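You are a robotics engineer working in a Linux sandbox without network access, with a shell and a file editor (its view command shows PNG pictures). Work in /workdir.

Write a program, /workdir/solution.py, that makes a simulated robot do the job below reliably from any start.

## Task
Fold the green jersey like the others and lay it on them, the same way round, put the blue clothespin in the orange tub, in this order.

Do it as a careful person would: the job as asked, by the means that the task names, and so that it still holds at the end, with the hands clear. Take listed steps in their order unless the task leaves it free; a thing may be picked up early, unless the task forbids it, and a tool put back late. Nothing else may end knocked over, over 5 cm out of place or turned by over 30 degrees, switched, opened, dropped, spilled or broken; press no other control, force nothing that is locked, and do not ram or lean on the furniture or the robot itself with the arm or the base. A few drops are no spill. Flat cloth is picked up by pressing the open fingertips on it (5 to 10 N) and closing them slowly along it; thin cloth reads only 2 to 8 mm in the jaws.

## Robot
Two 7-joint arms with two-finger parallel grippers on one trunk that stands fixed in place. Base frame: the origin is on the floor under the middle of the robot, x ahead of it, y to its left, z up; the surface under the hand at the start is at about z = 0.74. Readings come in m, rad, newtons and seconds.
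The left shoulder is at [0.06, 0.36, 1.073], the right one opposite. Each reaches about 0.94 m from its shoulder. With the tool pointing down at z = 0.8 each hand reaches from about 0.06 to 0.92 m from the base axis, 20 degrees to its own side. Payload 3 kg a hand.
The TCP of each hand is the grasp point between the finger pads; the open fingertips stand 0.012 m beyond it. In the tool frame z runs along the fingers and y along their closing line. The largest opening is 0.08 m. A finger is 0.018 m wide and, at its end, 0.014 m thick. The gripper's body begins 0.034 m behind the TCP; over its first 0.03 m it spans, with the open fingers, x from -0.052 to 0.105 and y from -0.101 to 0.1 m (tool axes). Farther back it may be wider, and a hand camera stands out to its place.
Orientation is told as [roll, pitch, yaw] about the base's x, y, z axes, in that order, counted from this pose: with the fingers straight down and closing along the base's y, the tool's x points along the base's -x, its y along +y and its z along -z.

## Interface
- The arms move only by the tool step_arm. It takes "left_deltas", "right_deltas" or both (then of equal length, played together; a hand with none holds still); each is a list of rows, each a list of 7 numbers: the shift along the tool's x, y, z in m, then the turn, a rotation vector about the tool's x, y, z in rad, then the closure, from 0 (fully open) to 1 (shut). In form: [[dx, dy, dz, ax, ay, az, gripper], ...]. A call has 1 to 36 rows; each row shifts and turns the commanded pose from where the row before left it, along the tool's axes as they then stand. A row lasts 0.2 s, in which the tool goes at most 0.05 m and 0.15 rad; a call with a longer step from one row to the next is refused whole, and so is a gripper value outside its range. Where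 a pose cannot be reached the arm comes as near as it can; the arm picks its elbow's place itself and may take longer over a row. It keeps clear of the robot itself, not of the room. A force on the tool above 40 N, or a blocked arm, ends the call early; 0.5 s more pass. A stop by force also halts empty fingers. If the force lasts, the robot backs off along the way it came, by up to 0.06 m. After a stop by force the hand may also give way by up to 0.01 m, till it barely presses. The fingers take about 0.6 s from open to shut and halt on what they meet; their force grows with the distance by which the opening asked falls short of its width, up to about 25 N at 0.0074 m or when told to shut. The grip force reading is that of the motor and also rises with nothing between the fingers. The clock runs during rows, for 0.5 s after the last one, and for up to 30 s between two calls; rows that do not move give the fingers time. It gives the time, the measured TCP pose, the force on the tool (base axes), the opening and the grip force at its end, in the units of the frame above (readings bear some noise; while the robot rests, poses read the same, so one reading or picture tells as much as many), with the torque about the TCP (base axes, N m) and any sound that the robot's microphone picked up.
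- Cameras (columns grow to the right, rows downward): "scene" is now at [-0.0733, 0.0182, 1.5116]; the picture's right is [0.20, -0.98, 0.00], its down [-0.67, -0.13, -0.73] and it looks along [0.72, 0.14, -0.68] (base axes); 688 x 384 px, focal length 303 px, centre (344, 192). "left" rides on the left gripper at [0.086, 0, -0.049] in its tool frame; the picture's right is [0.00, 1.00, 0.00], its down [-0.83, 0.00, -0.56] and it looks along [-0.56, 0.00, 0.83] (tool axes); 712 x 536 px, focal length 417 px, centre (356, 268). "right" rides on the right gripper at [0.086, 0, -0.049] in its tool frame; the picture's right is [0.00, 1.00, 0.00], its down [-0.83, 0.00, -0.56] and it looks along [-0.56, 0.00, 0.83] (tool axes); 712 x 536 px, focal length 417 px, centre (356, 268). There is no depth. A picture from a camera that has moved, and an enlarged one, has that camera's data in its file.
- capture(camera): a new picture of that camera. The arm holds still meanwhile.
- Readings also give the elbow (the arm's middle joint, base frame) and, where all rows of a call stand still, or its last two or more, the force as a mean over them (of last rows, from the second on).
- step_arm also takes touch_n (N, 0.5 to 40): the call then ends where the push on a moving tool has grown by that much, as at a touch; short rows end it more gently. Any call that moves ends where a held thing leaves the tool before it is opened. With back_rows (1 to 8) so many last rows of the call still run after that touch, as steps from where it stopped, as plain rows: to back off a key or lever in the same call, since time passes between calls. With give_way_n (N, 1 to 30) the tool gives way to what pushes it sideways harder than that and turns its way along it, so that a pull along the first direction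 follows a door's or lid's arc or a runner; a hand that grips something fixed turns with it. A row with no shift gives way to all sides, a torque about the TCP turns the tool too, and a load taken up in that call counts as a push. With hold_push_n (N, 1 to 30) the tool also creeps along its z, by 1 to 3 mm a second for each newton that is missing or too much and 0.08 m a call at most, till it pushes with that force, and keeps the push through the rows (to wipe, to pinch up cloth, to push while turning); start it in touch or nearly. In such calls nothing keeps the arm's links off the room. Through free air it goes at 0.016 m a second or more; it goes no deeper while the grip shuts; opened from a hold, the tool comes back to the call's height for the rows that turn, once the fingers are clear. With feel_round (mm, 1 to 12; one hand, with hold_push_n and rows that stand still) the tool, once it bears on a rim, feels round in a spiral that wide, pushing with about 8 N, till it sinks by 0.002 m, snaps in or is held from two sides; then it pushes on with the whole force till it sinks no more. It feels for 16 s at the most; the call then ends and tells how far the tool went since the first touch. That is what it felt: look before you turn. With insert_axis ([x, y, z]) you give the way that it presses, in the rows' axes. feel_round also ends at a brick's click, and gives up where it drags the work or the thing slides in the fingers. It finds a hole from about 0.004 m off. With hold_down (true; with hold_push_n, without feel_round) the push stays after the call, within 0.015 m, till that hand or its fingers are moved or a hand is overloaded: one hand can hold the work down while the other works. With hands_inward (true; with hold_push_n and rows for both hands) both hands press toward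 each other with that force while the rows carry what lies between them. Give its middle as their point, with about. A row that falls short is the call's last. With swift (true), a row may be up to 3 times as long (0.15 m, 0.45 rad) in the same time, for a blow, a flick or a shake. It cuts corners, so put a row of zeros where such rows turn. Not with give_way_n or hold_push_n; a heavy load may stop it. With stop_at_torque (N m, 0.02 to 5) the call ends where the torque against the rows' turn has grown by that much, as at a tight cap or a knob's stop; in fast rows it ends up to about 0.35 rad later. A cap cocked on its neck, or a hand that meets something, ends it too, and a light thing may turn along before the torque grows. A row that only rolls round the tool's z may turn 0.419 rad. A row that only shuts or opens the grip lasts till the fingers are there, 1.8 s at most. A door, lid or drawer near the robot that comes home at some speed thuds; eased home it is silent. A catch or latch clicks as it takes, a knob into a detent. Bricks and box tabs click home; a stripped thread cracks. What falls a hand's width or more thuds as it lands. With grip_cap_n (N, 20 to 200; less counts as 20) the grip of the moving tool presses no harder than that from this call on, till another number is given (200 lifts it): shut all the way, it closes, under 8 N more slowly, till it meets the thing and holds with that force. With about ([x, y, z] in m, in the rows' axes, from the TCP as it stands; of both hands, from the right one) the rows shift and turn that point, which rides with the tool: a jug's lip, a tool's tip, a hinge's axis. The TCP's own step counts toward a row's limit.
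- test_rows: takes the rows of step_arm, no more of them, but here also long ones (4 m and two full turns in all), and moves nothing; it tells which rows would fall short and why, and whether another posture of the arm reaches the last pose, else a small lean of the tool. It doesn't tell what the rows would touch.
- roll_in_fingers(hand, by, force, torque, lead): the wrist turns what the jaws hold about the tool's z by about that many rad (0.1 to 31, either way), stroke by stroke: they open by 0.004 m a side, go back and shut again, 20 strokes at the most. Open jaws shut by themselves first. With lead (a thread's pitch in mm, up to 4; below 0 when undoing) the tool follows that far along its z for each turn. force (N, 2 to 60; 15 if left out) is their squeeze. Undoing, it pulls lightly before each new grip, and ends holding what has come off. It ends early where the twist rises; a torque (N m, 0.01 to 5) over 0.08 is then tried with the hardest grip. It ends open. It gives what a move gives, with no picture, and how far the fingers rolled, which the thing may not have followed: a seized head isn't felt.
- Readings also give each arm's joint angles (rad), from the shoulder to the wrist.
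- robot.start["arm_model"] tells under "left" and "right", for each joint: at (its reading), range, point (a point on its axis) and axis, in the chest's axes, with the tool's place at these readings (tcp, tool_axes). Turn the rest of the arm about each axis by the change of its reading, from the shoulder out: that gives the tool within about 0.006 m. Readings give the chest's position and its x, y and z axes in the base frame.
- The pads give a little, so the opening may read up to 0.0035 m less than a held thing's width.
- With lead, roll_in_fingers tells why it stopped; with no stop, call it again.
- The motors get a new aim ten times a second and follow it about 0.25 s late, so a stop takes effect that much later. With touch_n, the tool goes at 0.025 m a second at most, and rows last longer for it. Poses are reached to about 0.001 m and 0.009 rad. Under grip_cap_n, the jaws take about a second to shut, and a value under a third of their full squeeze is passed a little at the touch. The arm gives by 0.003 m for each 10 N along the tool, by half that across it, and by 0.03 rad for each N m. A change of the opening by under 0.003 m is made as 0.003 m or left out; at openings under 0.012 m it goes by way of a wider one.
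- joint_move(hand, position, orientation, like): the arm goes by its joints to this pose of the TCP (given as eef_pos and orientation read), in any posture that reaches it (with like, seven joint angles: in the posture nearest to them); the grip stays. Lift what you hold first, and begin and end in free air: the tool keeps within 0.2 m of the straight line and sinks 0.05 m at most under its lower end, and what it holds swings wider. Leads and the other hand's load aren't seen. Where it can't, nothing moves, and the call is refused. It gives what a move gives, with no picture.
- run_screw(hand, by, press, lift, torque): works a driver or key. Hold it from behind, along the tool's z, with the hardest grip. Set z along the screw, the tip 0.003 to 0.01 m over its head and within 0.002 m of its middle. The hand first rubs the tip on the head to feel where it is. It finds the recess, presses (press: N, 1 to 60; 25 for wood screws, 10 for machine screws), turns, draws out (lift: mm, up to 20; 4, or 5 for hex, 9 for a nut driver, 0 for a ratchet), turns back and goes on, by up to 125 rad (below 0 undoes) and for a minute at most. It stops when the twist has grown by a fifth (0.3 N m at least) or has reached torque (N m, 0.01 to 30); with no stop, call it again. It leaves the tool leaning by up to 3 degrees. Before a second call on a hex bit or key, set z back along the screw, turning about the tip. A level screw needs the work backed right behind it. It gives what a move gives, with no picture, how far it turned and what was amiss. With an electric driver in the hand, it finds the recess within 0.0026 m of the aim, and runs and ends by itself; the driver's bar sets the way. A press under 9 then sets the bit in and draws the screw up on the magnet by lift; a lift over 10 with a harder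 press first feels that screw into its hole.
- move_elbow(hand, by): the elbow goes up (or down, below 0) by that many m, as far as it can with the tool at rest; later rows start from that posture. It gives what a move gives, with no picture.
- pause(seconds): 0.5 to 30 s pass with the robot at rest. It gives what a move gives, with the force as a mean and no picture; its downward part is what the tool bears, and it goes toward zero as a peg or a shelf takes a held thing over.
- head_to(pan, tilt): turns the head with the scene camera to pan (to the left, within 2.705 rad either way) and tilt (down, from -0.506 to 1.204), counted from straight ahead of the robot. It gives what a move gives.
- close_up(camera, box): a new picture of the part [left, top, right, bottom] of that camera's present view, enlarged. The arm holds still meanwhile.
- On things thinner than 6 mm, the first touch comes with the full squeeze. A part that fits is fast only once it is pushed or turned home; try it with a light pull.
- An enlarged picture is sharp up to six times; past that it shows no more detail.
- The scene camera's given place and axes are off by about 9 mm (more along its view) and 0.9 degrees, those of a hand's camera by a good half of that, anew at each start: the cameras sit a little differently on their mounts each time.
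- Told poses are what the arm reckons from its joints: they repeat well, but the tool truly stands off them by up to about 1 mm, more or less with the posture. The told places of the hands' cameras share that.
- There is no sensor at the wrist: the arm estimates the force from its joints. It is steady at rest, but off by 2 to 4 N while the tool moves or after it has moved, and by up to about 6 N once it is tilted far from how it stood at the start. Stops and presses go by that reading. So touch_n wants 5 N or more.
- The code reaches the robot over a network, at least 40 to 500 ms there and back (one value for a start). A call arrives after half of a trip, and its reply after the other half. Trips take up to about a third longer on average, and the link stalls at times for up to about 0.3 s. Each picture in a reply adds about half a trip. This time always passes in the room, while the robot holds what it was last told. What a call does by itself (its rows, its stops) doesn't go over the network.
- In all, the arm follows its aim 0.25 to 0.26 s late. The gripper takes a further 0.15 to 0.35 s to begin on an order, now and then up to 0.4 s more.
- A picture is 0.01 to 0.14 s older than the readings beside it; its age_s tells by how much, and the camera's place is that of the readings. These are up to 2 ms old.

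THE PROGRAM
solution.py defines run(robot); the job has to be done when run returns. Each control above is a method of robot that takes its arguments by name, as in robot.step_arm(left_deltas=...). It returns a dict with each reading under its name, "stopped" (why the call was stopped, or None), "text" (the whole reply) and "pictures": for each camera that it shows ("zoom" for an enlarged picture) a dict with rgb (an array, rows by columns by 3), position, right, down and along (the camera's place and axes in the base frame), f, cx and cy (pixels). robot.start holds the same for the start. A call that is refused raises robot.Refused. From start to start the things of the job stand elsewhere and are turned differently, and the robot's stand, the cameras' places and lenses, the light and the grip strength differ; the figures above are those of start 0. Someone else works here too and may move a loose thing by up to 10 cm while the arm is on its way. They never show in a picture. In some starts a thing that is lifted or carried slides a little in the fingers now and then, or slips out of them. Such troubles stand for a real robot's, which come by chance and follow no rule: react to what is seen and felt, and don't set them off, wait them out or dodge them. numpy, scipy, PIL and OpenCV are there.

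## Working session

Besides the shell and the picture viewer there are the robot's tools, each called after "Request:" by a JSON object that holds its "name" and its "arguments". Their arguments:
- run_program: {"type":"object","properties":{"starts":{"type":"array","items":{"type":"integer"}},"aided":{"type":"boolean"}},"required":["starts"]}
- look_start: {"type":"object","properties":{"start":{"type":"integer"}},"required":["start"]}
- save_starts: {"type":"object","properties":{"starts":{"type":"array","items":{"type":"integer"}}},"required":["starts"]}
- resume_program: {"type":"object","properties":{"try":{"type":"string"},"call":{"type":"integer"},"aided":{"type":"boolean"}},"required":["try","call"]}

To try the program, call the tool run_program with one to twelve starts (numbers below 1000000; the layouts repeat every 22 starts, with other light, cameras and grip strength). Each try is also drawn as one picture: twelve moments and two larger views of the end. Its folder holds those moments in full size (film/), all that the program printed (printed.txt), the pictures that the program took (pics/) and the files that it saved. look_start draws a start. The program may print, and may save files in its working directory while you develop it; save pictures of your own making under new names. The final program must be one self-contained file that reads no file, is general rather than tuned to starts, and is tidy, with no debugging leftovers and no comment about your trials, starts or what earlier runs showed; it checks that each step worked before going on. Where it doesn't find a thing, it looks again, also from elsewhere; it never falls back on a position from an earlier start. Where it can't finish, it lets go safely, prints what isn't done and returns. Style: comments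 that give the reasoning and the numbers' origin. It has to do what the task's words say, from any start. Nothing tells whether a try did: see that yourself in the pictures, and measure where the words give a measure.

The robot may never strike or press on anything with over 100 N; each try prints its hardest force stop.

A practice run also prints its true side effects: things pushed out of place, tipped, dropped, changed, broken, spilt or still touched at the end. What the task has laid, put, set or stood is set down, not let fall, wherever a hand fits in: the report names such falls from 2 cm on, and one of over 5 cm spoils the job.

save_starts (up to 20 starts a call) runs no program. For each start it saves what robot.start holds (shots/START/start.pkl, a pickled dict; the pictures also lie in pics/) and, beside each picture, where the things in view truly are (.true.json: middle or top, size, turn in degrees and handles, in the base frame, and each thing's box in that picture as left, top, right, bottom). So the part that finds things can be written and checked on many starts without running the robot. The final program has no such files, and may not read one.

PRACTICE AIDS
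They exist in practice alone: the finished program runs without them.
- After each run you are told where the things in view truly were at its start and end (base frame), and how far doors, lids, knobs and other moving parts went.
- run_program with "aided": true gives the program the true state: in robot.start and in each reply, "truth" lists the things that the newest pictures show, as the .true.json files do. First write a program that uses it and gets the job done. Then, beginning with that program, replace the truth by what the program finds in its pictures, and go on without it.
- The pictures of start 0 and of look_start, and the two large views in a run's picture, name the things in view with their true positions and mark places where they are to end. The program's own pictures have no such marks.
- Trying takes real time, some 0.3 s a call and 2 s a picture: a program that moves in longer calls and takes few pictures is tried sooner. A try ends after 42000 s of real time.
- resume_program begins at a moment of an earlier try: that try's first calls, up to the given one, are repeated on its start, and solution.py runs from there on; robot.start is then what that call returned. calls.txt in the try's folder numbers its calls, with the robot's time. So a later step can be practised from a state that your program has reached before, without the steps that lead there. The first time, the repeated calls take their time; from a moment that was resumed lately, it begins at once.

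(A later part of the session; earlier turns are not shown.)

```bash
cd /workdir; ls; ls src tools; wc -l src/*; cat make.sh; cat src/a_base.py
```

```text
__pycache__
exp6.py
lib.py
make.sh
pics
runs
shots
solution.py
src
src_014
src_015
start0
tools
view
src:
a_base.py
b_job.py
c_dev.py
d_air.py
e_var.py
f_two.py
g_dev.py
h_probe.py
p_arms.py
x.py

tools:
fake.py
lg.py
mont.py
pic.py
seq.py
sum.sh
tops.py
topv.py
  533 src/a_base.py
  759 src/b_job.py
   65 src/c_dev.py
   11 src/d_air.py
  117 src/e_var.py
   73 src/f_two.py
   31 src/g_dev.py
   59 src/h_probe.py
   21 src/p_arms.py
    7 src/x.py
 1676 total
#!/bin/sh
# make.sh [extra files]: solution.py = core (+ development parts)
cd /workdir/src && cat a_base.py b_job.py "$@" > /workdir/solution.py && python3 -m py_compile /workdir/solution.py && wc -l /workdir/solution.py
"""Fold the green jersey, lay it on the pile, then put the blue clothespin in the orange tub.

The jersey is hung up by a tip, spread by two corners and laid flat across the table, collar to
the left. Both sides are folded onto its back and the collar is folded down to the hem. Only the
right hand reaches the pile, and a bundle that hangs from one hand falls into pleats, so the
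bundle is slid up onto the pile. Every step is planned from a new picture and checked by the
next one. Lengths are in m and angles in degrees, in the base frame.
"""
from collections import namedtuple
from contextlib import suppress
from itertools import zip_longest

import cv2
import numpy as np
from scipy.optimize import least_squares
from scipy.spatial import cKDTree
from scipy.spatial.transform import Rotation

HANDS = ('left', 'right')
SIDE = {'left': 1, 'right': -1}

# From the robot's description.
TABLE = 0.74
SHOULDER = {hand: np.array([0.06, 0.36 * SIDE[hand], 1.073]) for hand in HANDS}
DOWN = np.diag([-1.0, 1.0, -1.0])       # the tool's axes at orientation zero
OPEN = 0.08
ROW_SHIFT, ROW_TURN, MOST_ROWS = 0.048, 0.145, 36

# Measured on the things themselves.
PILE_TOP = TABLE + 0.041
HEAP_TOP = TABLE + 0.08
TUB_SIZE, TUB_TOP, TUB_WALL = (0.125, 0.100), TABLE + 0.04, 0.007
PIN_SIZE, PIN_TOP = (0.076, 0.018), TABLE + 0.016
# One half of the flat jersey's outline, as (across, from the hem up).
HEM_CORNER, ARMPIT = (0.172, 0.0), (0.178, 0.27)
CUFF_LOW, CUFF_TOP = (0.222, 0.262), (0.277, 0.343)
SEAM, COLLAR, NECK = (0.16, 0.433), (0.06, 0.478), (0.0, 0.46)
SHOULDER_HOLD = (0.172, 0.424)          # where the line of the side seam meets the shoulder


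class Setback(Exception):
    """A step did not give what it should."""


def require(condition, complaint):
    if not condition:
        raise Setback(complaint)


# ---------------------------------------------------------------------------- plane geometry

def heading(degrees):
    return np.array([np.cos(np.radians(degrees)), np.sin(np.radians(degrees))])


def angle(vector):
    return np.degrees(np.arctan2(vector[1], vector[0]))


def wrap(degrees, middle=0.0, period=360.0):
    return (degrees - middle + period / 2) % period - period / 2 + middle


def distance(a, b):
    return np.linalg.norm(np.subtract(a, b), axis=-1)


def polyline(corners, spacing=0.004):
    corners = np.asarray(corners, float)
    return np.concatenate([np.linspace(a, b, int(distance(a, b) / spacing) + 2)
                           for a, b in zip(corners, corners[1:])])


def mirrored(point):
    return -point[0], point[1]


class Frame:
    """Axes on the table: v runs along the heading yaw, u to the right of it."""

    def __init__(self, origin, yaw, size=None):
        self.origin, self.yaw, self.size = np.array(origin, float), float(yaw), size
        self.axes = np.array([heading(yaw - 90), heading(yaw)])

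    def world(self, uv):
        return self.origin + np.asarray(uv, float) @ self.axes

    def local(self, xy):
        return (np.asarray(xy, float) - self.origin) @ self.axes.T

    def corners(self):
        return self.world(np.array([[-1, -1], [1, -1], [1, 1], [-1, 1]]) * self.size / 2)

    def clearance(self, xy):
        """How far points lie outside the rectangle of this size about the origin."""
        return np.linalg.norm(np.maximum(abs(self.local(xy)) - self.size / 2, 0), axis=-1)


def rectangle(points):
    """The smallest rectangle round the points, with v along its longer sides."""
    middle, (a, b), yaw = cv2.minAreaRect(np.float32(points) * 1000)
    return Frame(np.array(middle) / 1000, yaw if a > b else yaw + 90, np.sort([a, b]) / 1000)


# ---------------------------------------------------------------------------- the arms

def posture(yaw, tilt=0.0, toward=None):
    """The tool turned by yaw about the vertical, then leaning by tilt toward a heading.

    The jaws close square to the heading yaw. The camera rides behind the fingers and looks
    forward along that heading.
    """
    return np.r_[yaw, tilt * heading(yaw if toward is None else toward)]


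def lean(pose):
    return Rotation.from_rotvec(np.radians([pose[2], -pose[1], 0.0]))


def tool_axes(pose):
    return (lean(pose) * Rotation.from_euler('z', pose[0], degrees=True)).as_matrix() @ DOWN


def bearing(hand, at):
    return angle(np.subtract(at[:2], SHOULDER[hand][:2]))


def middle_yaw(hand, at):
    """By the arm model the last joint turns the hand 164 degrees either way from this yaw."""
    return bearing(hand, at) - 45 * SIDE[hand]


def within_turn(hand, at, yaw):
    """The nearest yaw that keeps a little clear of the ends of the last joint."""
    return np.clip(yaw, middle_yaw(hand, at) - 159, middle_yaw(hand, at) + 159)


def in_reach(hand, at, pose):
    """By the arm model the wrist sits 0.207 m up the tool and 0.088 m off its axis, and the
    elbow is nearly straight when the wrist is 0.70 m from the shoulder."""
    z = tool_axes(pose)[:, 2]
    back = SHOULDER[hand] - (np.asarray(at) - 0.207 * z)
    return np.hypot(back @ z, np.linalg.norm(back - (back @ z) * z) - 0.088) < 0.70


def reaching(hand, at, yaw, tilt=0.0):
    """The posture with the least lean away from the shoulder that reaches this point."""
    poses = [posture(yaw, t, bearing(hand, at)) for t in np.arange(tilt, 70, 2.0)]
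    return next((pose for pose in poses if in_reach(hand, at, pose)), poses[-1])


def gripping(hand, at, yaw, slack=0.0, upright=15):
    """A posture to grip at this point with the jaws level and closing square to yaw, give or
    take slack; None where the arm is too short.

    Level jaws may lean only along their heading. Past upright degrees the camera would come down
    on the work, so the hand is then turned round.
    """
    outward = bearing(hand, at)
    yaw = wrap(yaw, outward, 180)
    for give in np.linspace(0, slack, 4):
        toward = yaw + np.clip(outward - yaw, -give, give)
        for tilt in range(0, 37 if give == slack else upright + 1, 3):
            pose = posture(toward, tilt)
            if all(in_reach(hand, np.add(at, [0, 0, up]), pose) for up in (0, 0.05)):
                if tilt <= upright:
                    return pose
                round_about = toward - 180 * SIDE[hand]
                if within_turn(hand, at, round_about) == round_about:
                    return posture(round_about, tilt, toward)
    return None


def tip_depth(pose):
    """How far the lowest edge of the fingertips (0.018 m wide) lies under the TCP."""
    tilt = np.radians(np.hypot(*pose[1:]))
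    return 0.012 * np.cos(tilt) + 0.009 * np.sin(tilt)


def body_depth(pose):
    """How far the lowest corner of the gripper's body lies under the TCP."""
    corners = np.array([[-0.052, -0.1, -0.034], [-0.052, 0.1, -0.034], [0.03, -0.1, -0.034],
                        [0.03, 0.1, -0.034], [0.105, -0.03, -0.034], [0.105, 0.03, -0.034]])
    return -(corners @ tool_axes(pose)[2]).min()


# A waypoint: place, posture, opening (None keeps each as it is) and the least number of rows.
To = namedtuple('To', 'at pose gap rows', defaults=(None, None, None, 1))


class Arms:
    def __init__(self, robot):
        self.robot = robot
        self.readings = robot.start
        self.asked = {hand: self.gap(hand) for hand in HANDS}
        self.aim = {}       # rows count from the commanded place, which a pressing hand is not at

    def at(self, hand):
        return np.array(self.readings[hand + '_eef_pos'])

    def gap(self, hand):
        return self.readings[hand + '_finger_gap']

    def holds(self, hand):
        """Empty jaws shut to zero; a single layer of cloth keeps them 0.0015 m apart."""
        return self.asked[hand] == 0 and self.gap(hand) > 0.0008

    def pose(self, hand):
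        """The present posture, with yaw counted within the range of the last joint."""
        turn = Rotation.from_euler('xyz', self.readings[hand + '_orientation'])
        z = turn.apply([0, 0, -1])
        pose = posture(0, np.degrees(np.arccos(np.clip(-z[2], -1, 1))), angle(z))
        yaw = angle((lean(pose).inv() * turn).apply([1, 0, 0]))
        pose[0] = wrap(yaw, middle_yaw(hand, self.at(hand)))
        return pose

    def rows(self, ways):
        """Rows that lead the hands, in step, through their waypoints."""
        now = {hand: np.r_[self.aim.get(hand, self.at(hand)), self.pose(hand), self.asked[hand]]
               for hand in ways}
        rows = {hand: [] for hand in ways}
        for legs in zip_longest(*ways.values(), fillvalue=To()):
            goals, count = {}, max(leg.rows for leg in legs)
            for hand, leg in zip(ways, legs):
                goal = goals[hand] = now[hand].copy()
                for part, value in ((slice(0, 3), leg.at), (slice(3, 6), leg.pose), (6, leg.gap)):
                    if value is not None:
                        goal[part] = value
                way = Rotation.from_matrix([tool_axes(p) for p in
                                            np.linspace(now[hand][3:6], goal[3:6], 9)])
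                turn = 8 * (way[:-1].inv() * way[1:]).magnitude().max()
                shift = distance(goal[:3], now[hand][:3])
                count = max(count, int(np.ceil(max(shift / ROW_SHIFT, turn / ROW_TURN))))
            for hand in ways:
                steps = np.linspace(now[hand], goals[hand], count + 1)
                for a, b in zip(steps, steps[1:]):
                    axes = tool_axes(a[3:6])
                    turn = Rotation.from_matrix(axes.T @ tool_axes(b[3:6])).as_rotvec()
                    closure = np.clip(1 - b[6] / OPEN, 0, 1)
                    rows[hand].append(np.r_[axes.T @ (b[:3] - a[:3]), turn, closure].tolist())
            now = goals
        return rows, now

    def move(self, ways, **options):
        """Moves the hands, and checks that they arrived and still hold what they held."""
        rows, goals = self.rows(ways)
        carrying = [hand for hand in ways if self.holds(hand)
                    and all(row[6] == 1 for row in rows[hand])]
        for first in range(0, len(next(iter(rows.values()))), MOST_ROWS):
            part = {hand + '_deltas': rows[hand][first:first + MOST_ROWS] for hand in ways}
            self.readings = self.robot.step_arm(**part, **options)
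            stopped, short = self.readings['stopped'], 'out of reach' in self.readings['text']
            if stopped or short:
                break
        if stopped and not carrying and 'left the tool' in stopped:
            stopped, short = None, True     # cloth sprang out of the closing jaws
        for hand, goal in goals.items():
            self.aim.pop(hand, None)
            if not (stopped or short):
                self.asked[hand] = goal[6]
                if 0.002 < self.at(hand)[2] - goal[2] and distance(self.at(hand), goal[:3]) < 0.01:
                    self.aim[hand] = goal[:3]
            elif hand not in carrying:
                self.asked[hand] = self.gap(hand) if self.gap(hand) > 0.02 else goal[6]
        require(not stopped or 'touch_n' in options, f'a move was stopped: {stopped}')
        for hand, goal in goals.items():
            require(hand not in carrying or self.holds(hand), f'the {hand} hand lost what it held')
            require(stopped or distance(self.at(hand), goal[:3]) < 0.03,
                    f'the {hand} hand fell short of its aim')
        return stopped

    def pinch(self, spots, middle, opening=0.04, least=0.0026, thick=0.0, above=0.06):
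        """Pinches up cloth at spots {hand: (xy, posture)}; gives the places of the holds.

        Fingertips aimed 0.0015 m into the table press with 8 to 10 N through the arm's give.
        Front and back of the jersey together read 0.003 m or more; a hand that reads less has
        only the upper layer and tries again, wider, harder and nearer to the cloth's middle.
        """
        holds = {}
        for again in range(4):
            ways = {}
            for hand, (xy, pose) in spots.items():
                xy = holds[hand] = xy + 0.005 * again * heading(angle(middle - xy))
                z = TABLE + thick - 0.0015 - 0.0008 * again + tip_depth(pose)
                ways[hand] = [To([*xy, z + above], pose, opening + 0.008 * again),
                              To([*xy, z + 0.012], rows=2), To([*xy, z], rows=2), To(gap=0, rows=3)]
            self.move(ways)
            spots = {hand: spot for hand, spot in spots.items()
                     if not (self.holds(hand) and least <= self.gap(hand) < 0.013)}
            if not spots:
                return holds
            self.release(spots, above=above)
        raise Setback('the cloth could not be pinched up')

    def release(self, hands, opening=0.03, onward=(0, 0), above=0.06):
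        """Opens and lifts the hands. Going onward first, the rear finger wipes flat the tab of
        cloth that stood between the jaws."""
        self.move({hand: [To(gap=opening)]
                   + [To(self.at(hand) + [*onward, 0.002], rows=2)] * any(onward)
                   + [To(self.at(hand) + [*onward, above], rows=2)] for hand in hands})

    def wipe(self, hand, start, end, z, pose=None, opening=None):
        """Draws the fingertips along just over the cloth, which flips a folded-back end out."""
        self.move({hand: [To([*start, z + 0.05], pose, opening), To([*start, z], rows=2),
                          To([*end, z], rows=5), To([*end, z + 0.05], rows=2)]})

    def picture(self, camera, box=None):
        if box is None:
            return dict(self.robot.capture(camera=camera)['pictures'][camera])
        return dict(self.robot.close_up(camera=camera, box=box)['pictures']['zoom'])

    def look(self, hand, xy, yaw, height=0.31):
        """A picture of a place on the table. The camera sees from straight under itself forward,
        so the hand stops a little short of the place; it faces one that it cannot get over."""
        at = [*(xy - 0.3 * height * heading(yaw)), TABLE + height]
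        if not in_reach(hand, at, posture(yaw, 8, bearing(hand, at))):
            yaw = bearing(hand, xy)
            at[:2] = xy - 0.3 * height * heading(yaw)
        self.move({hand: [To(at, reaching(hand, at, yaw), OPEN)]})
        return self.picture(hand)

    def rest(self, hands=HANDS):
        """High and to the side, where the scene camera sees the table under the hands."""
        self.move({hand: [To([*self.at(hand)[:2], max(self.at(hand)[2], 0.92)]),
                          To([0.55, 0.40 * SIDE[hand], 1.17], posture(0), OPEN)] for hand in hands})


# ---------------------------------------------------------------------------- seeing

# Hue from, hue to, and least saturation (of 255). The bare table stays under 65.
COLOURS = {'green': (115, 180, 75), 'red': (335, 370, 80), 'orange': (8, 30, 125),
           'yellow': (32, 62, 125), 'blue': (200, 240, 95)}
# Pictures are redrawn as maps of the table: rows run toward the robot, columns to its right.
CELL, MAP_CORNER, MAP_SHAPE = 0.002, np.array([1.10, 0.80]), (370, 1000)


def coloured(picture, colour):
    low, high, saturation = COLOURS[colour]
    hsv = cv2.cvtColor(cv2.GaussianBlur(np.ascontiguousarray(picture['rgb']), (3, 3), 0),
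                       cv2.COLOR_RGB2HSV_FULL)
    return (((hsv[..., 0] * (360 / 256) - low) % 360 < high - low)
            & (hsv[..., 1] > saturation) & (hsv[..., 2] > 20))


def intrinsics(picture):
    """The matrix from directions in the base frame to homogeneous pixels."""
    f = picture['f']
    return (np.array([[f, 0, picture['cx']], [0, f, picture['cy']], [0, 0, 1]])
            @ np.array([picture['right'], picture['down'], picture['along']]))


def pixel(picture, point):
    u, v, w = intrinsics(picture) @ (np.asarray(point) - picture['position'])
    return np.array([u / w, v / w])


def sight(picture, pixels, axis, level):
    """Where the pixels' lines of sight meet the plane on which one coordinate has this level."""
    rays = np.c_[pixels, np.ones(len(pixels))] @ np.linalg.inv(intrinsics(picture)).T
    eye = np.asarray(picture['position'])
    return eye + rays * (level - eye[axis]) / rays[:, axis:axis + 1]


def redraw(picture, image, z):
    """An image from this camera as a map of the level plane at height z."""
    corner = np.r_[MAP_CORNER, z] - picture['position']
    matrix = intrinsics(picture) @ np.c_[[0, -CELL, 0], [-CELL, 0, 0], corner]
    drawn = cv2.warpPerspective(image, matrix, MAP_SHAPE[::-1],
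                                flags=cv2.INTER_LINEAR | cv2.WARP_INVERSE_MAP)
    rows, columns = np.ogrid[:MAP_SHAPE[0], :MAP_SHAPE[1]]
    drawn[matrix[2, 0] * columns + matrix[2, 1] * rows + matrix[2, 2] < 0.01] = 0
    return drawn


def footprint(picture, colour, *heights):
    """A map of where a thing of this colour stands. Seen aslant, a thick thing hides the table
    behind it; what it covers at all of its heights is its true footprint."""
    mask = np.uint8(coloured(picture, colour)) * 255
    return np.all([redraw(picture, mask, z) > 127 for z in heights], axis=0)


def places(mask):
    return MAP_CORNER - CELL * np.argwhere(mask)


def cells(xy):
    return np.clip(np.int32(np.round((MAP_CORNER - xy) / CELL)), 0, np.subtract(MAP_SHAPE, 1))


def outlines(mask):
    """The outer outlines of a map's patches, the largest first."""
    mask = cv2.morphologyEx(np.uint8(mask), cv2.MORPH_CLOSE, np.ones((3, 3)))
    mask = cv2.morphologyEx(mask, cv2.MORPH_OPEN, np.ones((3, 3)))
    found = cv2.findContours(mask, cv2.RETR_EXTERNAL, cv2.CHAIN_APPROX_NONE)[0]
    return [MAP_CORNER - CELL * contour[:, 0, ::-1]
            for contour in sorted(found, key=cv2.contourArea, reverse=True)]


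def area(outline):
    return cv2.contourArea(np.float32(outline))


def enclosed(outline):
    """The map of all that lies within an outline."""
    corners = np.ascontiguousarray(cells(outline)[:, ::-1], np.int32)
    return cv2.fillPoly(np.zeros(MAP_SHAPE, np.uint8), [corners], 1) > 0


def lettering(mask, outline):
    """The places of the white print: the holes in a jersey's patch of colour."""
    holes = np.uint8(enclosed(outline) & ~mask)
    return places(cv2.morphologyEx(holes, cv2.MORPH_OPEN, np.ones((3, 3))))


def collar_way(mask, folded):
    """Of a folded jersey's four headings, the one toward its collar: the white number lies in
    the middle of the opposite half. None where no number shows."""
    patch = np.mgrid[-0.03:0.03:0.003, -0.095:-0.03:0.003].reshape(2, -1).T
    white = {}
    for yaw in folded.yaw + np.arange(0, 360, 90):
        rows, columns = cells(Frame(folded.origin, yaw).world(patch)).T
        white[wrap(yaw)] = 1 - mask[rows, columns].mean()
    second, most = sorted(white, key=white.get)[-2:]
    return most if white[most] > 0.1 and white[most] > 1.5 * white[second] else None


def hull(outline):
    corners = cv2.convexHull(np.float32(outline))[:, 0]
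    return polyline([*corners, corners[0]], CELL)


def find_pile(picture):
    """The top jersey of the pile, with v toward its collar."""
    mask = footprint(picture, 'red', PILE_TOP - 0.005, PILE_TOP - 0.012)
    for outline in map(hull, outlines(mask)[:1]):
        pile = rectangle(outline)
        if pile.size[0] > 0.18 and pile.size[1] < 0.29 and area(outline) > 0.8 * pile.size.prod():
            yaw = collar_way(mask, pile)
            if yaw is not None:
                return squared(outline, yaw)
    return None


def find_thing(picture, colour, size, top, near, within, avoid=None):
    """The patch of this colour and about this size (length, width) that is nearest to a place.
    Gaps as wide as that between a pin's two thin legs are filled."""
    disc = cv2.getStructuringElement(cv2.MORPH_ELLIPSE, (11, 11))
    upper, lower = (cv2.morphologyEx(np.uint8(footprint(picture, colour, z)), cv2.MORPH_CLOSE, disc)
                    for z in (top, (TABLE + top) / 2))
    found = [thing for thing in map(rectangle, outlines(upper & lower)[:12])
             if abs(thing.size[1] - size[0]) < 0.028 and abs(thing.size[0] - size[1]) < 0.022
             and distance(thing.origin, near) < within
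             and (avoid is None or avoid.clearance(thing.origin) > 0.05)]
    return min(found, key=lambda thing: distance(thing.origin, near), default=None)


def table_edge(picture, start, axis, way):
    """The first sharp change of colour on the way from start along x or y, as the median over a
    band 0.5 m broad. The coloured things on the table and their shadows do not count."""
    rgb = np.ascontiguousarray(picture['rgb'])
    things = np.any([footprint(picture, colour, TABLE) for colour in ('green', 'red')], axis=0)
    bare = cv2.dilate(np.uint8(things), np.ones((17, 17))) == 0
    seen = redraw(picture, np.full_like(rgb[..., 0], 255), TABLE) == 255
    cell, half = cells(start), int(0.25 / CELL)
    band = np.s_[cell[axis]::-way, max(cell[1 - axis] - half, 0):cell[1 - axis] + half]
    image, bare, seen = (np.moveaxis(layer, axis, 0)[band] for layer in
                         (np.log(redraw(picture, rgb, TABLE) + 10.0), bare, seen))
    change = np.ma.array(np.linalg.norm(image[6:] - image[:-6], axis=2) * bare[3:-3],
                         mask=~(seen[6:] & seen[:-6]))
    steps = np.ma.median(change, axis=1).filled(0) * (change.count(axis=1) > half)
    sharp = np.flatnonzero(steps > max(0.12, 3 * np.median(steps)))
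    if not len(sharp):
        return None
    peak = steps[sharp[0]:sharp[0] + 8] ** 2
    return start[axis] + way * CELL * (3 + sharp[0] + peak @ np.arange(len(peak)) / peak.sum())


def match(shape, outline, guesses, front):
    """Lays a shape on an outline. Gives its frame and the share of it that lies within 0.01 m of
    the outline; what would hang over the table's front edge does not count."""
    tree = cKDTree(outline)

    def misses(x):
        points = Frame(x[:2], x[2] * 300).world(shape)      # a degree is worth 0.003 m
        return np.where(points[:, 0] > front + 0.008, tree.query(points)[0], 0.006)

    fits = []
    for guess in guesses:
        x = np.r_[guess.origin, guess.yaw / 300]
        for scale in (0.02, 0.005):
            x = least_squares(misses, x, loss='cauchy', f_scale=scale, diff_step=1e-3,
                              max_nfev=25).x
        frame = Frame(x[:2], x[2] * 300)
        seen = frame.world(shape)[:, 0] > front + 0.008
        fits.append((frame, np.sum(misses(x)[seen] < 0.01) / max(seen.sum(), 0.6 * len(shape))))
    return max(fits, key=lambda fit: fit[1])


def crossings(uv, axis, level):
    """The least and greatest other coordinate where an outline crosses a line."""
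    off = abs(uv[:, axis] - level)
    along = uv[off < off.min() + 0.003, 1 - axis]
    return along.min(), along.max()


def edge_line(uv, side, low, high):
    """Slope and offset of u over v along one long side of an outline."""
    v = np.linspace(low, high, 25)
    u = np.array([crossings(uv, 1, level)[side > 0] for level in v])
    slope = np.median((u[12:] - u[:13]) / (v[12:] - v[:13]))
    return slope, np.median(u - slope * v)


def collar_offset(uv, u):
    """How far the neckline, a dip between two points, lies beside u; v runs up the jersey."""
    offsets = np.arange(-0.046, 0.047, 0.002)
    left, middle, right = (np.array([crossings(uv, 0, u + point + offset)[1] for offset in offsets])
                           for point in (-COLLAR[0], 0, COLLAR[0]))
    return offsets[np.argmax(np.convolve(left + right - 2 * middle, np.ones(3), 'same'))]


def squared(outline, yaw):
    """The rectangle that an outline's four sides keep to, with v near this heading."""
    rough = rectangle(outline)
    frame = Frame(rough.origin, wrap(rough.yaw, yaw, 90))
    slopes = [edge_line(frame.local(outline), side, -0.09, 0.08)[0] for side in (-1, 1)]
    frame = Frame(rough.origin, frame.yaw - np.degrees(np.mean(slopes)))
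    uv = frame.local(outline)
    left, right = np.median([crossings(uv, 1, v) for v in np.linspace(-0.09, 0.08, 18)], axis=0)
    ends = np.array([crossings(uv, 0, u) for u in np.linspace(-0.08, 0.08, 17)])
    low, high = np.median(ends[:, 0]), np.percentile(ends[:, 1], 80)
    return Frame(frame.world(((left + right) / 2, (low + high) / 2)), frame.yaw,
                 np.array([right - left, high - low]))
```

```bash
cd /workdir; sed -n 1,380p src/b_job.py
```

```text
# ---------------------------------------------------------------------------- the job

# The small things: colour, size, top, and how they are gripped (height of the TCP, opening,
# least reading when held). The tub is taken by a long wall, above the pin that lies in it.
Kind = namedtuple('Kind', 'name colour size top grip_z opening least')
TUB = Kind('the orange tub', 'orange', TUB_SIZE, TUB_TOP, TUB_TOP - 0.002, 0.036, 0.0015)
PIN = Kind('the blue clothespin', 'blue', PIN_SIZE, PIN_TOP, TABLE + 0.016, 0.045, 0.008)

FLAT_LENGTH = COLLAR[1]
GATHERED = 0.025                        # of the bundle's length, by jaws that close from 0.064 m
ACROSS = {'left': -90, 'right': 90}     # jaws close along x, with the cameras on the outside
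HANG = np.array([0.66, 0.04, 1.48])     # the jersey, 0.56 m from tip to tip, hangs clear of all


class Job:
    def __init__(self, robot):
        self.robot, self.arms = robot, Arms(robot)
        self.pan = robot.start['head pan, tilt'][0]
        self.scene_error = np.zeros(2)  # of the scene camera, in parts of its focal length
        self.seen = {}                  # kind: where it was seen last
        self.tub_home = None            # set while the tub stands aside
        self.pile_home = None           # set while the pile is out of its place
        self.heap = self.pile = None

    # ------------------------------------------------------------------------ finding things

    def scene(self, box):
        picture = self.arms.picture('scene', box)
        picture['cx'] += picture['f'] * self.scene_error[0]
        picture['cy'] += picture['f'] * self.scene_error[1]
        return picture

    def overview(self, pan):
        self.robot.head_to(pan=float(pan), tilt=0.62)
        return self.scene([114, 62, 574, 322])

    def views(self):
        """Pictures of the whole table: from the head first, then from either hand."""
        self.arms.rest()
        for turn in (0, 0.4, -0.4):
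            yield self.overview(self.pan + turn)
        for hand in HANDS:
            for y in (0.6, 0.2):
                yield self.arms.look(hand, np.array([0.7, y * SIDE[hand]]), ACROSS[hand])
            self.arms.rest([hand])

    def search(self, find, name, first=None):
        """What find makes of the first picture, or else of any other; and that picture."""
        for source in ([first] if first else [], self.views()):
            for picture in source:
                found = find(picture)
                if found is not None:
                    return found, picture
        raise Setback(f'{name} was not found')

    def finder(self, kind, near, within):
        return lambda picture: find_thing(picture, kind.colour, kind.size, kind.top, near, within,
                                          self.pile)

    def locate_heap(self):
        def find(picture):
            found = outlines(footprint(picture, 'green', TABLE + 0.005, TABLE + 0.025))
            return found[0] if found and area(found[0]) > 0.01 else None
        self.heap = rectangle(self.search(find, 'the green jersey')[0])

    def locate_pile(self):
        """Looks at the pile from close by."""
        for _ in range(3):
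            picture = self.arms.look('right', self.pile.origin, 90)
            pile = find_pile(picture)
            if pile is None:
                self.pile = self.search(find_pile, 'the pile')[0]
                continue
            moved, self.pile = distance(pile.origin, self.pile.origin), pile
            if moved < 0.04:
                return
        raise Setback('the pile was not seen clearly')

    def survey(self):
        self.locate_heap()
        self.pan = np.arctan2(self.heap.origin[1], self.heap.origin[0] + 0.07)
        view = self.overview(self.pan)
        rough, seen_in = self.search(find_pile, 'the pile', view)
        self.pile = rough
        self.locate_pile()
        # The hand camera is the truer one, so the pile serves to set the scene camera right.
        error = (pixel(seen_in, [*rough.origin, PILE_TOP])
                 - pixel(seen_in, [*self.pile.origin, PILE_TOP])) / seen_in['f']
        if seen_in is view and np.linalg.norm(error) < 0.045:
            self.scene_error = error
            view['cx'] += view['f'] * error[0]
            view['cy'] += view['f'] * error[1]
        x, y = self.heap.origin[0], self.pile.origin[1]
        self.front = self.search(lambda picture: table_edge(picture, (x - 0.08, y + 0.15), 0, -1),
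                                 "the table's front edge",
                                 self.arms.look('right', np.array([x - 0.15, y]), 90))[0]
        self.ends = [self.search(lambda picture: table_edge(
            picture, self.heap.origin + [0.1, 0.2 * way], 1, way), "the table's end", view)[0]
                     for way in (-1, 1)]
        for kind in (TUB, PIN):
            self.seen[kind] = self.search(self.finder(kind, self.heap.origin, 0.7), kind.name,
                                          view)[0]
        # The hands reach equally well with the hem at y = -0.24. It moves right, as far as the
        # left hand allows, to leave the tub room on the table; and it keeps clear of the pile.
        self.hem = max(np.clip(self.ends[1] - 0.66, -0.34, -0.24),
                       self.pile.corners()[:, 1].max() + 0.025)
        self.arms.rest(['right'])

    # ------------------------------------------------------------------------ tub and pin

    @staticmethod
    def grip_on(kind, thing, hand):
        """Where and in which posture this hand grips the thing; None where it is too far."""
        spot = thing.origin
        if kind is TUB:
            walls = thing.world([[side * (TUB_SIZE[1] - TUB_WALL) / 2, 0] for side in (-1, 1)])
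            spot = walls[np.argmin(distance(walls, SHOULDER[hand][:2]))]
        at = np.r_[spot, kind.grip_z]
        pose = reaching(hand, at, wrap(thing.yaw, bearing(hand, at), 180))
        if np.hypot(*pose[1:]) > 10:
            pose = gripping(hand, at, thing.yaw, 45) if kind is PIN else None
        return None if pose is None else (at, pose)

    def hand_for(self, thing):
        return min(HANDS, key=lambda hand: distance(thing.origin, SHOULDER[hand][:2]))

    def inspect(self, kind, hand):
        """Looks at the thing from just above, till it lies where it was thought to lie."""
        for _ in range(4):
            guess = self.seen[kind]
            yaw = wrap(guess.yaw, bearing(hand, guess.origin), 180)
            picture = self.arms.look(hand, guess.origin, yaw, 0.2 if kind is TUB else 0.16)
            thing = self.finder(kind, guess.origin, 0.15)(picture)
            self.seen[kind] = thing or self.search(self.finder(kind, guess.origin, 0.4),
                                                   kind.name)[0]
            if thing and distance(thing.origin, guess.origin) < 0.02:
                return picture
        raise Setback(f'{kind.name} was not seen clearly')

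    def take(self, kind, hand):
        """Grips the thing gently; gives the place of the grip."""
        for _ in range(3):
            self.inspect(kind, hand)
            grip = self.grip_on(kind, self.seen[kind], hand)
            if grip is None:
                raise Setback(f'{kind.name} is out of reach')
            at, pose = grip
            self.arms.move({hand: [To(at + [0, 0, 0.04], pose, kind.opening)]}, grip_cap_n=20)
            if not self.arms.move({hand: [To(at, rows=4)]}, touch_n=10):
                self.arms.move({hand: [To(gap=0)]})
                if self.arms.gap(hand) > kind.least:
                    return at
            self.arms.release([hand], kind.opening)
        raise Setback(f'{kind.name} could not be gripped')

    def carry(self, kind, hand, goal):
        """Takes the thing and sets it down with its middle at the goal. It is carried just clear
        of the table, or of what lies in the way, so that a slip does no harm."""
        for _ in range(3):
            at = self.take(kind, hand)
            thing = self.seen[kind]
            way = polyline([thing.origin, goal])
            others = [(self.heap, HEAP_TOP), (self.pile, PILE_TOP + 0.03)]
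            others += [(seen, other.top) for other, seen in self.seen.items() if other is not kind]
            lift = 0.006 + max([0] + [top - TABLE + 0.01 for other, top in others if other and
                                      other.clearance(way).min() < kind.size[0] / 2 + 0.025])
            end = at + [*(goal - thing.origin), 0]
            try:
                self.arms.move({hand: [To(at + [0, 0, lift], rows=2),
                                       To(end + [0, 0, lift], rows=2 + len(way) // 8),
                                       To(end + [0, 0, 0.006]), To(end, rows=2)]})
            except Setback:
                self.seen[kind] = Frame(thing.origin + (self.arms.at(hand) - at)[:2], thing.yaw,
                                        thing.size)
                self.let_go()
                continue
            self.arms.release([hand], kind.opening)
            self.seen[kind] = Frame(goal, thing.yaw, thing.size)
            self.inspect(kind, hand)
            if distance(self.seen[kind].origin, goal) < 0.02:
                return
        raise Setback(f'{kind.name} could not be moved')

    def parking(self, kind):
        """A hand and a near place for a thing that is off the folding ground and off the way to
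        the pile; None if it lies clear already."""
        thing = self.seen[kind]
        reach = np.ptp(thing.corners(), axis=0) / 2
        way = cKDTree(polyline([(self.front + 0.2, self.hem), self.pile.origin]))

        def room(spots):
            beside = np.maximum(self.hem - 0.1 - spots[:, 1], spots[:, 1] - self.hem - FLAT_LENGTH - 0.04)
            return np.min([beside, way.query(spots)[0] - 0.18, self.heap.clearance(spots) - 0.1],
                          axis=0) - reach[1]

        if room(thing.origin[None])[0] > 0.03:
            return None
        spots = np.mgrid[self.front + reach[0] + 0.025:0.86:0.02,
                         self.ends[0] + 0.045:self.ends[1] - 0.045:0.005].reshape(2, -1).T
        free = room(spots) > 0
        for other, seen in self.seen.items():
            if other is not kind:       # with room for the open fingers beside either
                free &= seen.clearance(spots) > kind.size[0] / 2 + 0.04
        cost = distance(spots, thing.origin) - 3 * np.minimum(room(spots), 0.06)
        if kind is TUB:                 # at the front, to leave the pin a place behind it
            cost += 2 * spots[:, 0]
        for spot in spots[free][np.argsort(cost[free])]:
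            for hand in sorted(HANDS, key=lambda hand: distance(spot, SHOULDER[hand][:2])):
                grip = distance(spot, SHOULDER[hand][:2]) < 0.78 and self.grip_on(kind, thing, hand)
                if grip and in_reach(hand, grip[0] + [*(spot - thing.origin), 0], grip[1]):
                    return hand, spot
        raise Setback(f'there is no room to put {kind.name} aside')

    def clear_table(self):
        """The jersey needs more room than there is between the pile and the tub."""
        for kind in (TUB, PIN):
            plan = self.parking(kind)
            if plan:
                self.inspect(kind, plan[0])
                plan = self.parking(kind)
            if plan:
                if kind is TUB:
                    self.tub_home = plan[0], self.seen[TUB].origin
                self.carry(kind, *plan)
        self.arms.rest()
        for hand in HANDS:      # cloth wants the full grip again
            self.arms.move({hand: [To(self.arms.at(hand) + [0, 0, 0.005])]}, grip_cap_n=200)

    def return_tub(self):
        if self.tub_home:
            self.carry(TUB, *self.tub_home)
            self.tub_home = None

    def pin_into_tub(self):
        hand = self.hand_for(Frame((self.seen[TUB].origin + self.seen[PIN].origin) / 2, 0))
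        for _ in range(3):
            # The pin goes lengthwise into the half of the tub that the other pin leaves free.
            picture = self.inspect(TUB, hand)
            tub = self.seen[TUB]
            if self.pin_is_in(picture):
                return
            yellow = tub.local(places(footprint(picture, 'yellow', PIN_TOP)))
            yellow = yellow[np.all(abs(yellow) < np.array(TUB_SIZE[::-1]) / 2 - TUB_WALL, axis=1)]
            spot = tub.world([-0.011 * np.sign(yellow[:, 0].mean()) if len(yellow) else 0, 0])
            at = self.take(PIN, hand)
            pose = posture(wrap(tub.yaw, bearing(hand, spot), 180))
            over, floor = TUB_TOP + 0.035, PIN.grip_z + 0.004
            try:
                self.arms.move({hand: [To([*at[:2], over], rows=2), To([*spot, over], pose, rows=6),
                                       To([*spot, TUB_TOP + 0.022], rows=2)]})
                self.arms.move({hand: [To([*spot, floor], rows=8)]}, touch_n=5)
                if self.arms.at(hand)[2] > floor + 0.016:
                    raise Setback('the pin came down on the rim')
                self.arms.release([hand], self.arms.gap(hand) + 0.008)
            except Setback:
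                if self.arms.holds(hand):
                    self.arms.move({hand: [To([*spot, over]), To([*at[:2], over]), To(at, rows=4)]})
                self.let_go()
        if not self.pin_is_in(self.inspect(TUB, hand)):
            raise Setback('the clothespin did not go into the tub')

    def pin_is_in(self, picture):
        blue = self.seen[TUB].local(places(footprint(picture, 'blue', PIN_TOP)))
        inside = np.all(abs(blue) < np.array(TUB_SIZE[::-1]) / 2 - TUB_WALL / 2, axis=1)
        return inside.sum() * CELL ** 2 > 0.3 * np.prod(PIN_SIZE)

    def let_go(self):
        """Lowers what the hands still hold till it touches, opens them, and lifts them."""
        high, low = {}, {}
        for hand in filter(self.arms.holds, HANDS):
            x, y, z = self.arms.at(hand)
            x = max(x, self.front + 0.05)
            pose = reaching(hand, [x, y, TABLE], self.arms.pose(hand)[0])
            high[hand] = [To([x, y, z + 0.01]), To([x, y, min(z + 0.01, 0.86)], pose)]
            low[hand] = [To([x, y, TABLE + 0.016])]
        if high:
            with suppress(Setback, self.robot.Refused):
                self.arms.move(high)
                self.arms.move(low, touch_n=6)
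        for hand in HANDS:
            with suppress(Setback, self.robot.Refused):
                self.arms.release([hand], 0.045)

    # ------------------------------------------------------------------------ unfolding

    def cloth(self, pictures, z=TABLE + 0.005):
        """The jersey's outline and print. Of two pictures, each serves for its own end."""
        mask = footprint(pictures[0], 'green', z)
        if len(pictures) == 2:
            middle = (pictures[0]['position'][1] + pictures[1]['position'][1]) / 2
            column = int((MAP_CORNER[1] - middle) / CELL)
            mask[:, column:] = footprint(pictures[1], 'green', z)[:, column:]
        found = outlines(mask)
        if not found or area(found[0]) < 0.01:
            raise Setback('the jersey is not where it should be')
        return found[0], lettering(mask, found[0])

    def from_above(self, x, y, apart=0.24, z=TABLE + 0.005):
        ways = {}
        for hand in HANDS:
            at = [x, y + apart * SIDE[hand], 1.05]
            ways[hand] = [To(at, reaching(hand, at, ACROSS[hand]), OPEN)]
        self.arms.move(ways)
        return self.cloth([self.arms.picture(hand) for hand in HANDS], z)

    def take_tip(self):
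        """The left hand pinches the jersey's leftmost tip. Where that is too far for it, the
        right hand draws the tip nearer first."""
        tip = self.heap.origin + [0, np.ptp(self.heap.corners()[:, 1]) / 2]
        hand = None
        for _ in range(6):
            last, hand = hand, 'left' if distance(tip, SHOULDER['left'][:2]) < 0.84 else 'right'
            if last not in (None, hand):
                self.arms.rest([last])
            yaw = -70 if hand == 'left' else -90
            outline = self.cloth([self.arms.look(hand, tip - [0, 0.02], yaw, 0.24)])[0]
            outline = outline[outline[:, 0] > self.front + 0.03]
            guess, tip = tip, outline[outline[:, 1] > outline[:, 1].max() - 0.003].mean(axis=0)
            if distance(tip, guess) > 0.04:
                continue
            inward = angle(outline[distance(outline, tip) < 0.05].mean(axis=0) - tip)
            spot = tip + 0.017 * heading(inward)
            pose = gripping(hand, [*spot, TABLE + 0.011], inward, 75)
            self.arms.pinch({hand: (spot, pose)}, spot + heading(inward), 0.045, 0.001)
            if hand == 'left':
                return spot
            tip = np.array([min(spot[0], 0.7), spot[1] + 0.2])
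            self.arms.move({hand: [To([*spot, 0.78]), To([*tip, 0.79], rows=6), To([*tip, 0.76])]})
            self.arms.release([hand])
        raise Setback('no tip of the jersey could be taken')

    def lowest_corner(self):
        """The lowest point of the hanging jersey, and how broad that corner looks to the right
        hand. This hand's camera tells its height and its x; the scene camera tells its y."""
        side = self.arms.picture('right')
        column, row = pixel(self.arms.picture('scene'), [*HANG[:2], 1.0])
        behind = self.scene([int(column) - 70, int(row) - 40, int(column) + 70, int(row) + 70])

        def lowest(picture, axis, level):
            mask = cv2.morphologyEx(np.uint8(coloured(picture, 'green')), cv2.MORPH_OPEN,
                                    np.ones((3, 3)))
            points = sight(picture, np.argwhere(mask)[:, ::-1], axis, level)
            points = points[distance(points[:, :2], HANG[:2]) < 0.15]
            require(len(points) > 300, 'the jersey does not hang from the hand')
            z = np.sort(points[:, 2])[10]
            tip = points[points[:, 2] < z + 0.02, :2]
            return np.r_[tip.mean(axis=0), z], np.ptp(tip[:, 0])

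        y = lowest(behind, 0, lowest(side, 1, HANG[1])[0][0])[0][1]
        return lowest(side, 1, y)

    def take_diagonal(self):
        """Hangs the jersey by a tip and takes the corner that hangs lowest with the right hand.
        Gives the length of cloth between the hands."""
        spot = self.take_tip()
        self.robot.head_to(pan=0.0, tilt=0.6)
        level = posture(90, 75)
        self.arms.move({
            'left': [To([*spot, 0.85]), To([0.66, (spot[1] + HANG[1]) / 2, 1.1], posture(-75, 10, -40)),
                     To(HANG, posture(-82, 50, -40))],
            'right': [To(), To([0.58, -0.40, 1.14], posture(35, 15, 90)),
                      To([0.66, -0.26, 1.04], level, 0.065)]})
        # Jaws that close within the cloth's plane roll its front against its back, which leaves
        # pleats. Seen square on, the lowest 0.02 m of a right-angled corner are 0.04 m broad.
        tip, breadth = self.lowest_corner()
        if breadth > 0.045:
            self.arms.move({'left': [To(pose=posture(-118, 50, -40), rows=8), To(rows=4)]})
            tip = self.lowest_corner()[0]
        along = tool_axes(level)[:, 2]
        for _ in range(3):
            require(tip[2] > 0.88, 'the jersey hangs too low')
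            # The pads close 0.02 m above the very tip, with the cloth well between them.
            self.arms.move({'right': [To(tip + [0, 0, 0.02] - 0.092 * along, rows=3)]})
            at = self.lowest_corner()[0] + [0, 0, 0.02] + 0.008 * along
            require(at[2] > 0.9, 'the jersey hangs too low')
            self.arms.move({'right': [To(at, rows=3), To(gap=0)]})
            if self.arms.holds('right'):
                return distance(self.arms.at('left'), self.arms.at('right'))
```

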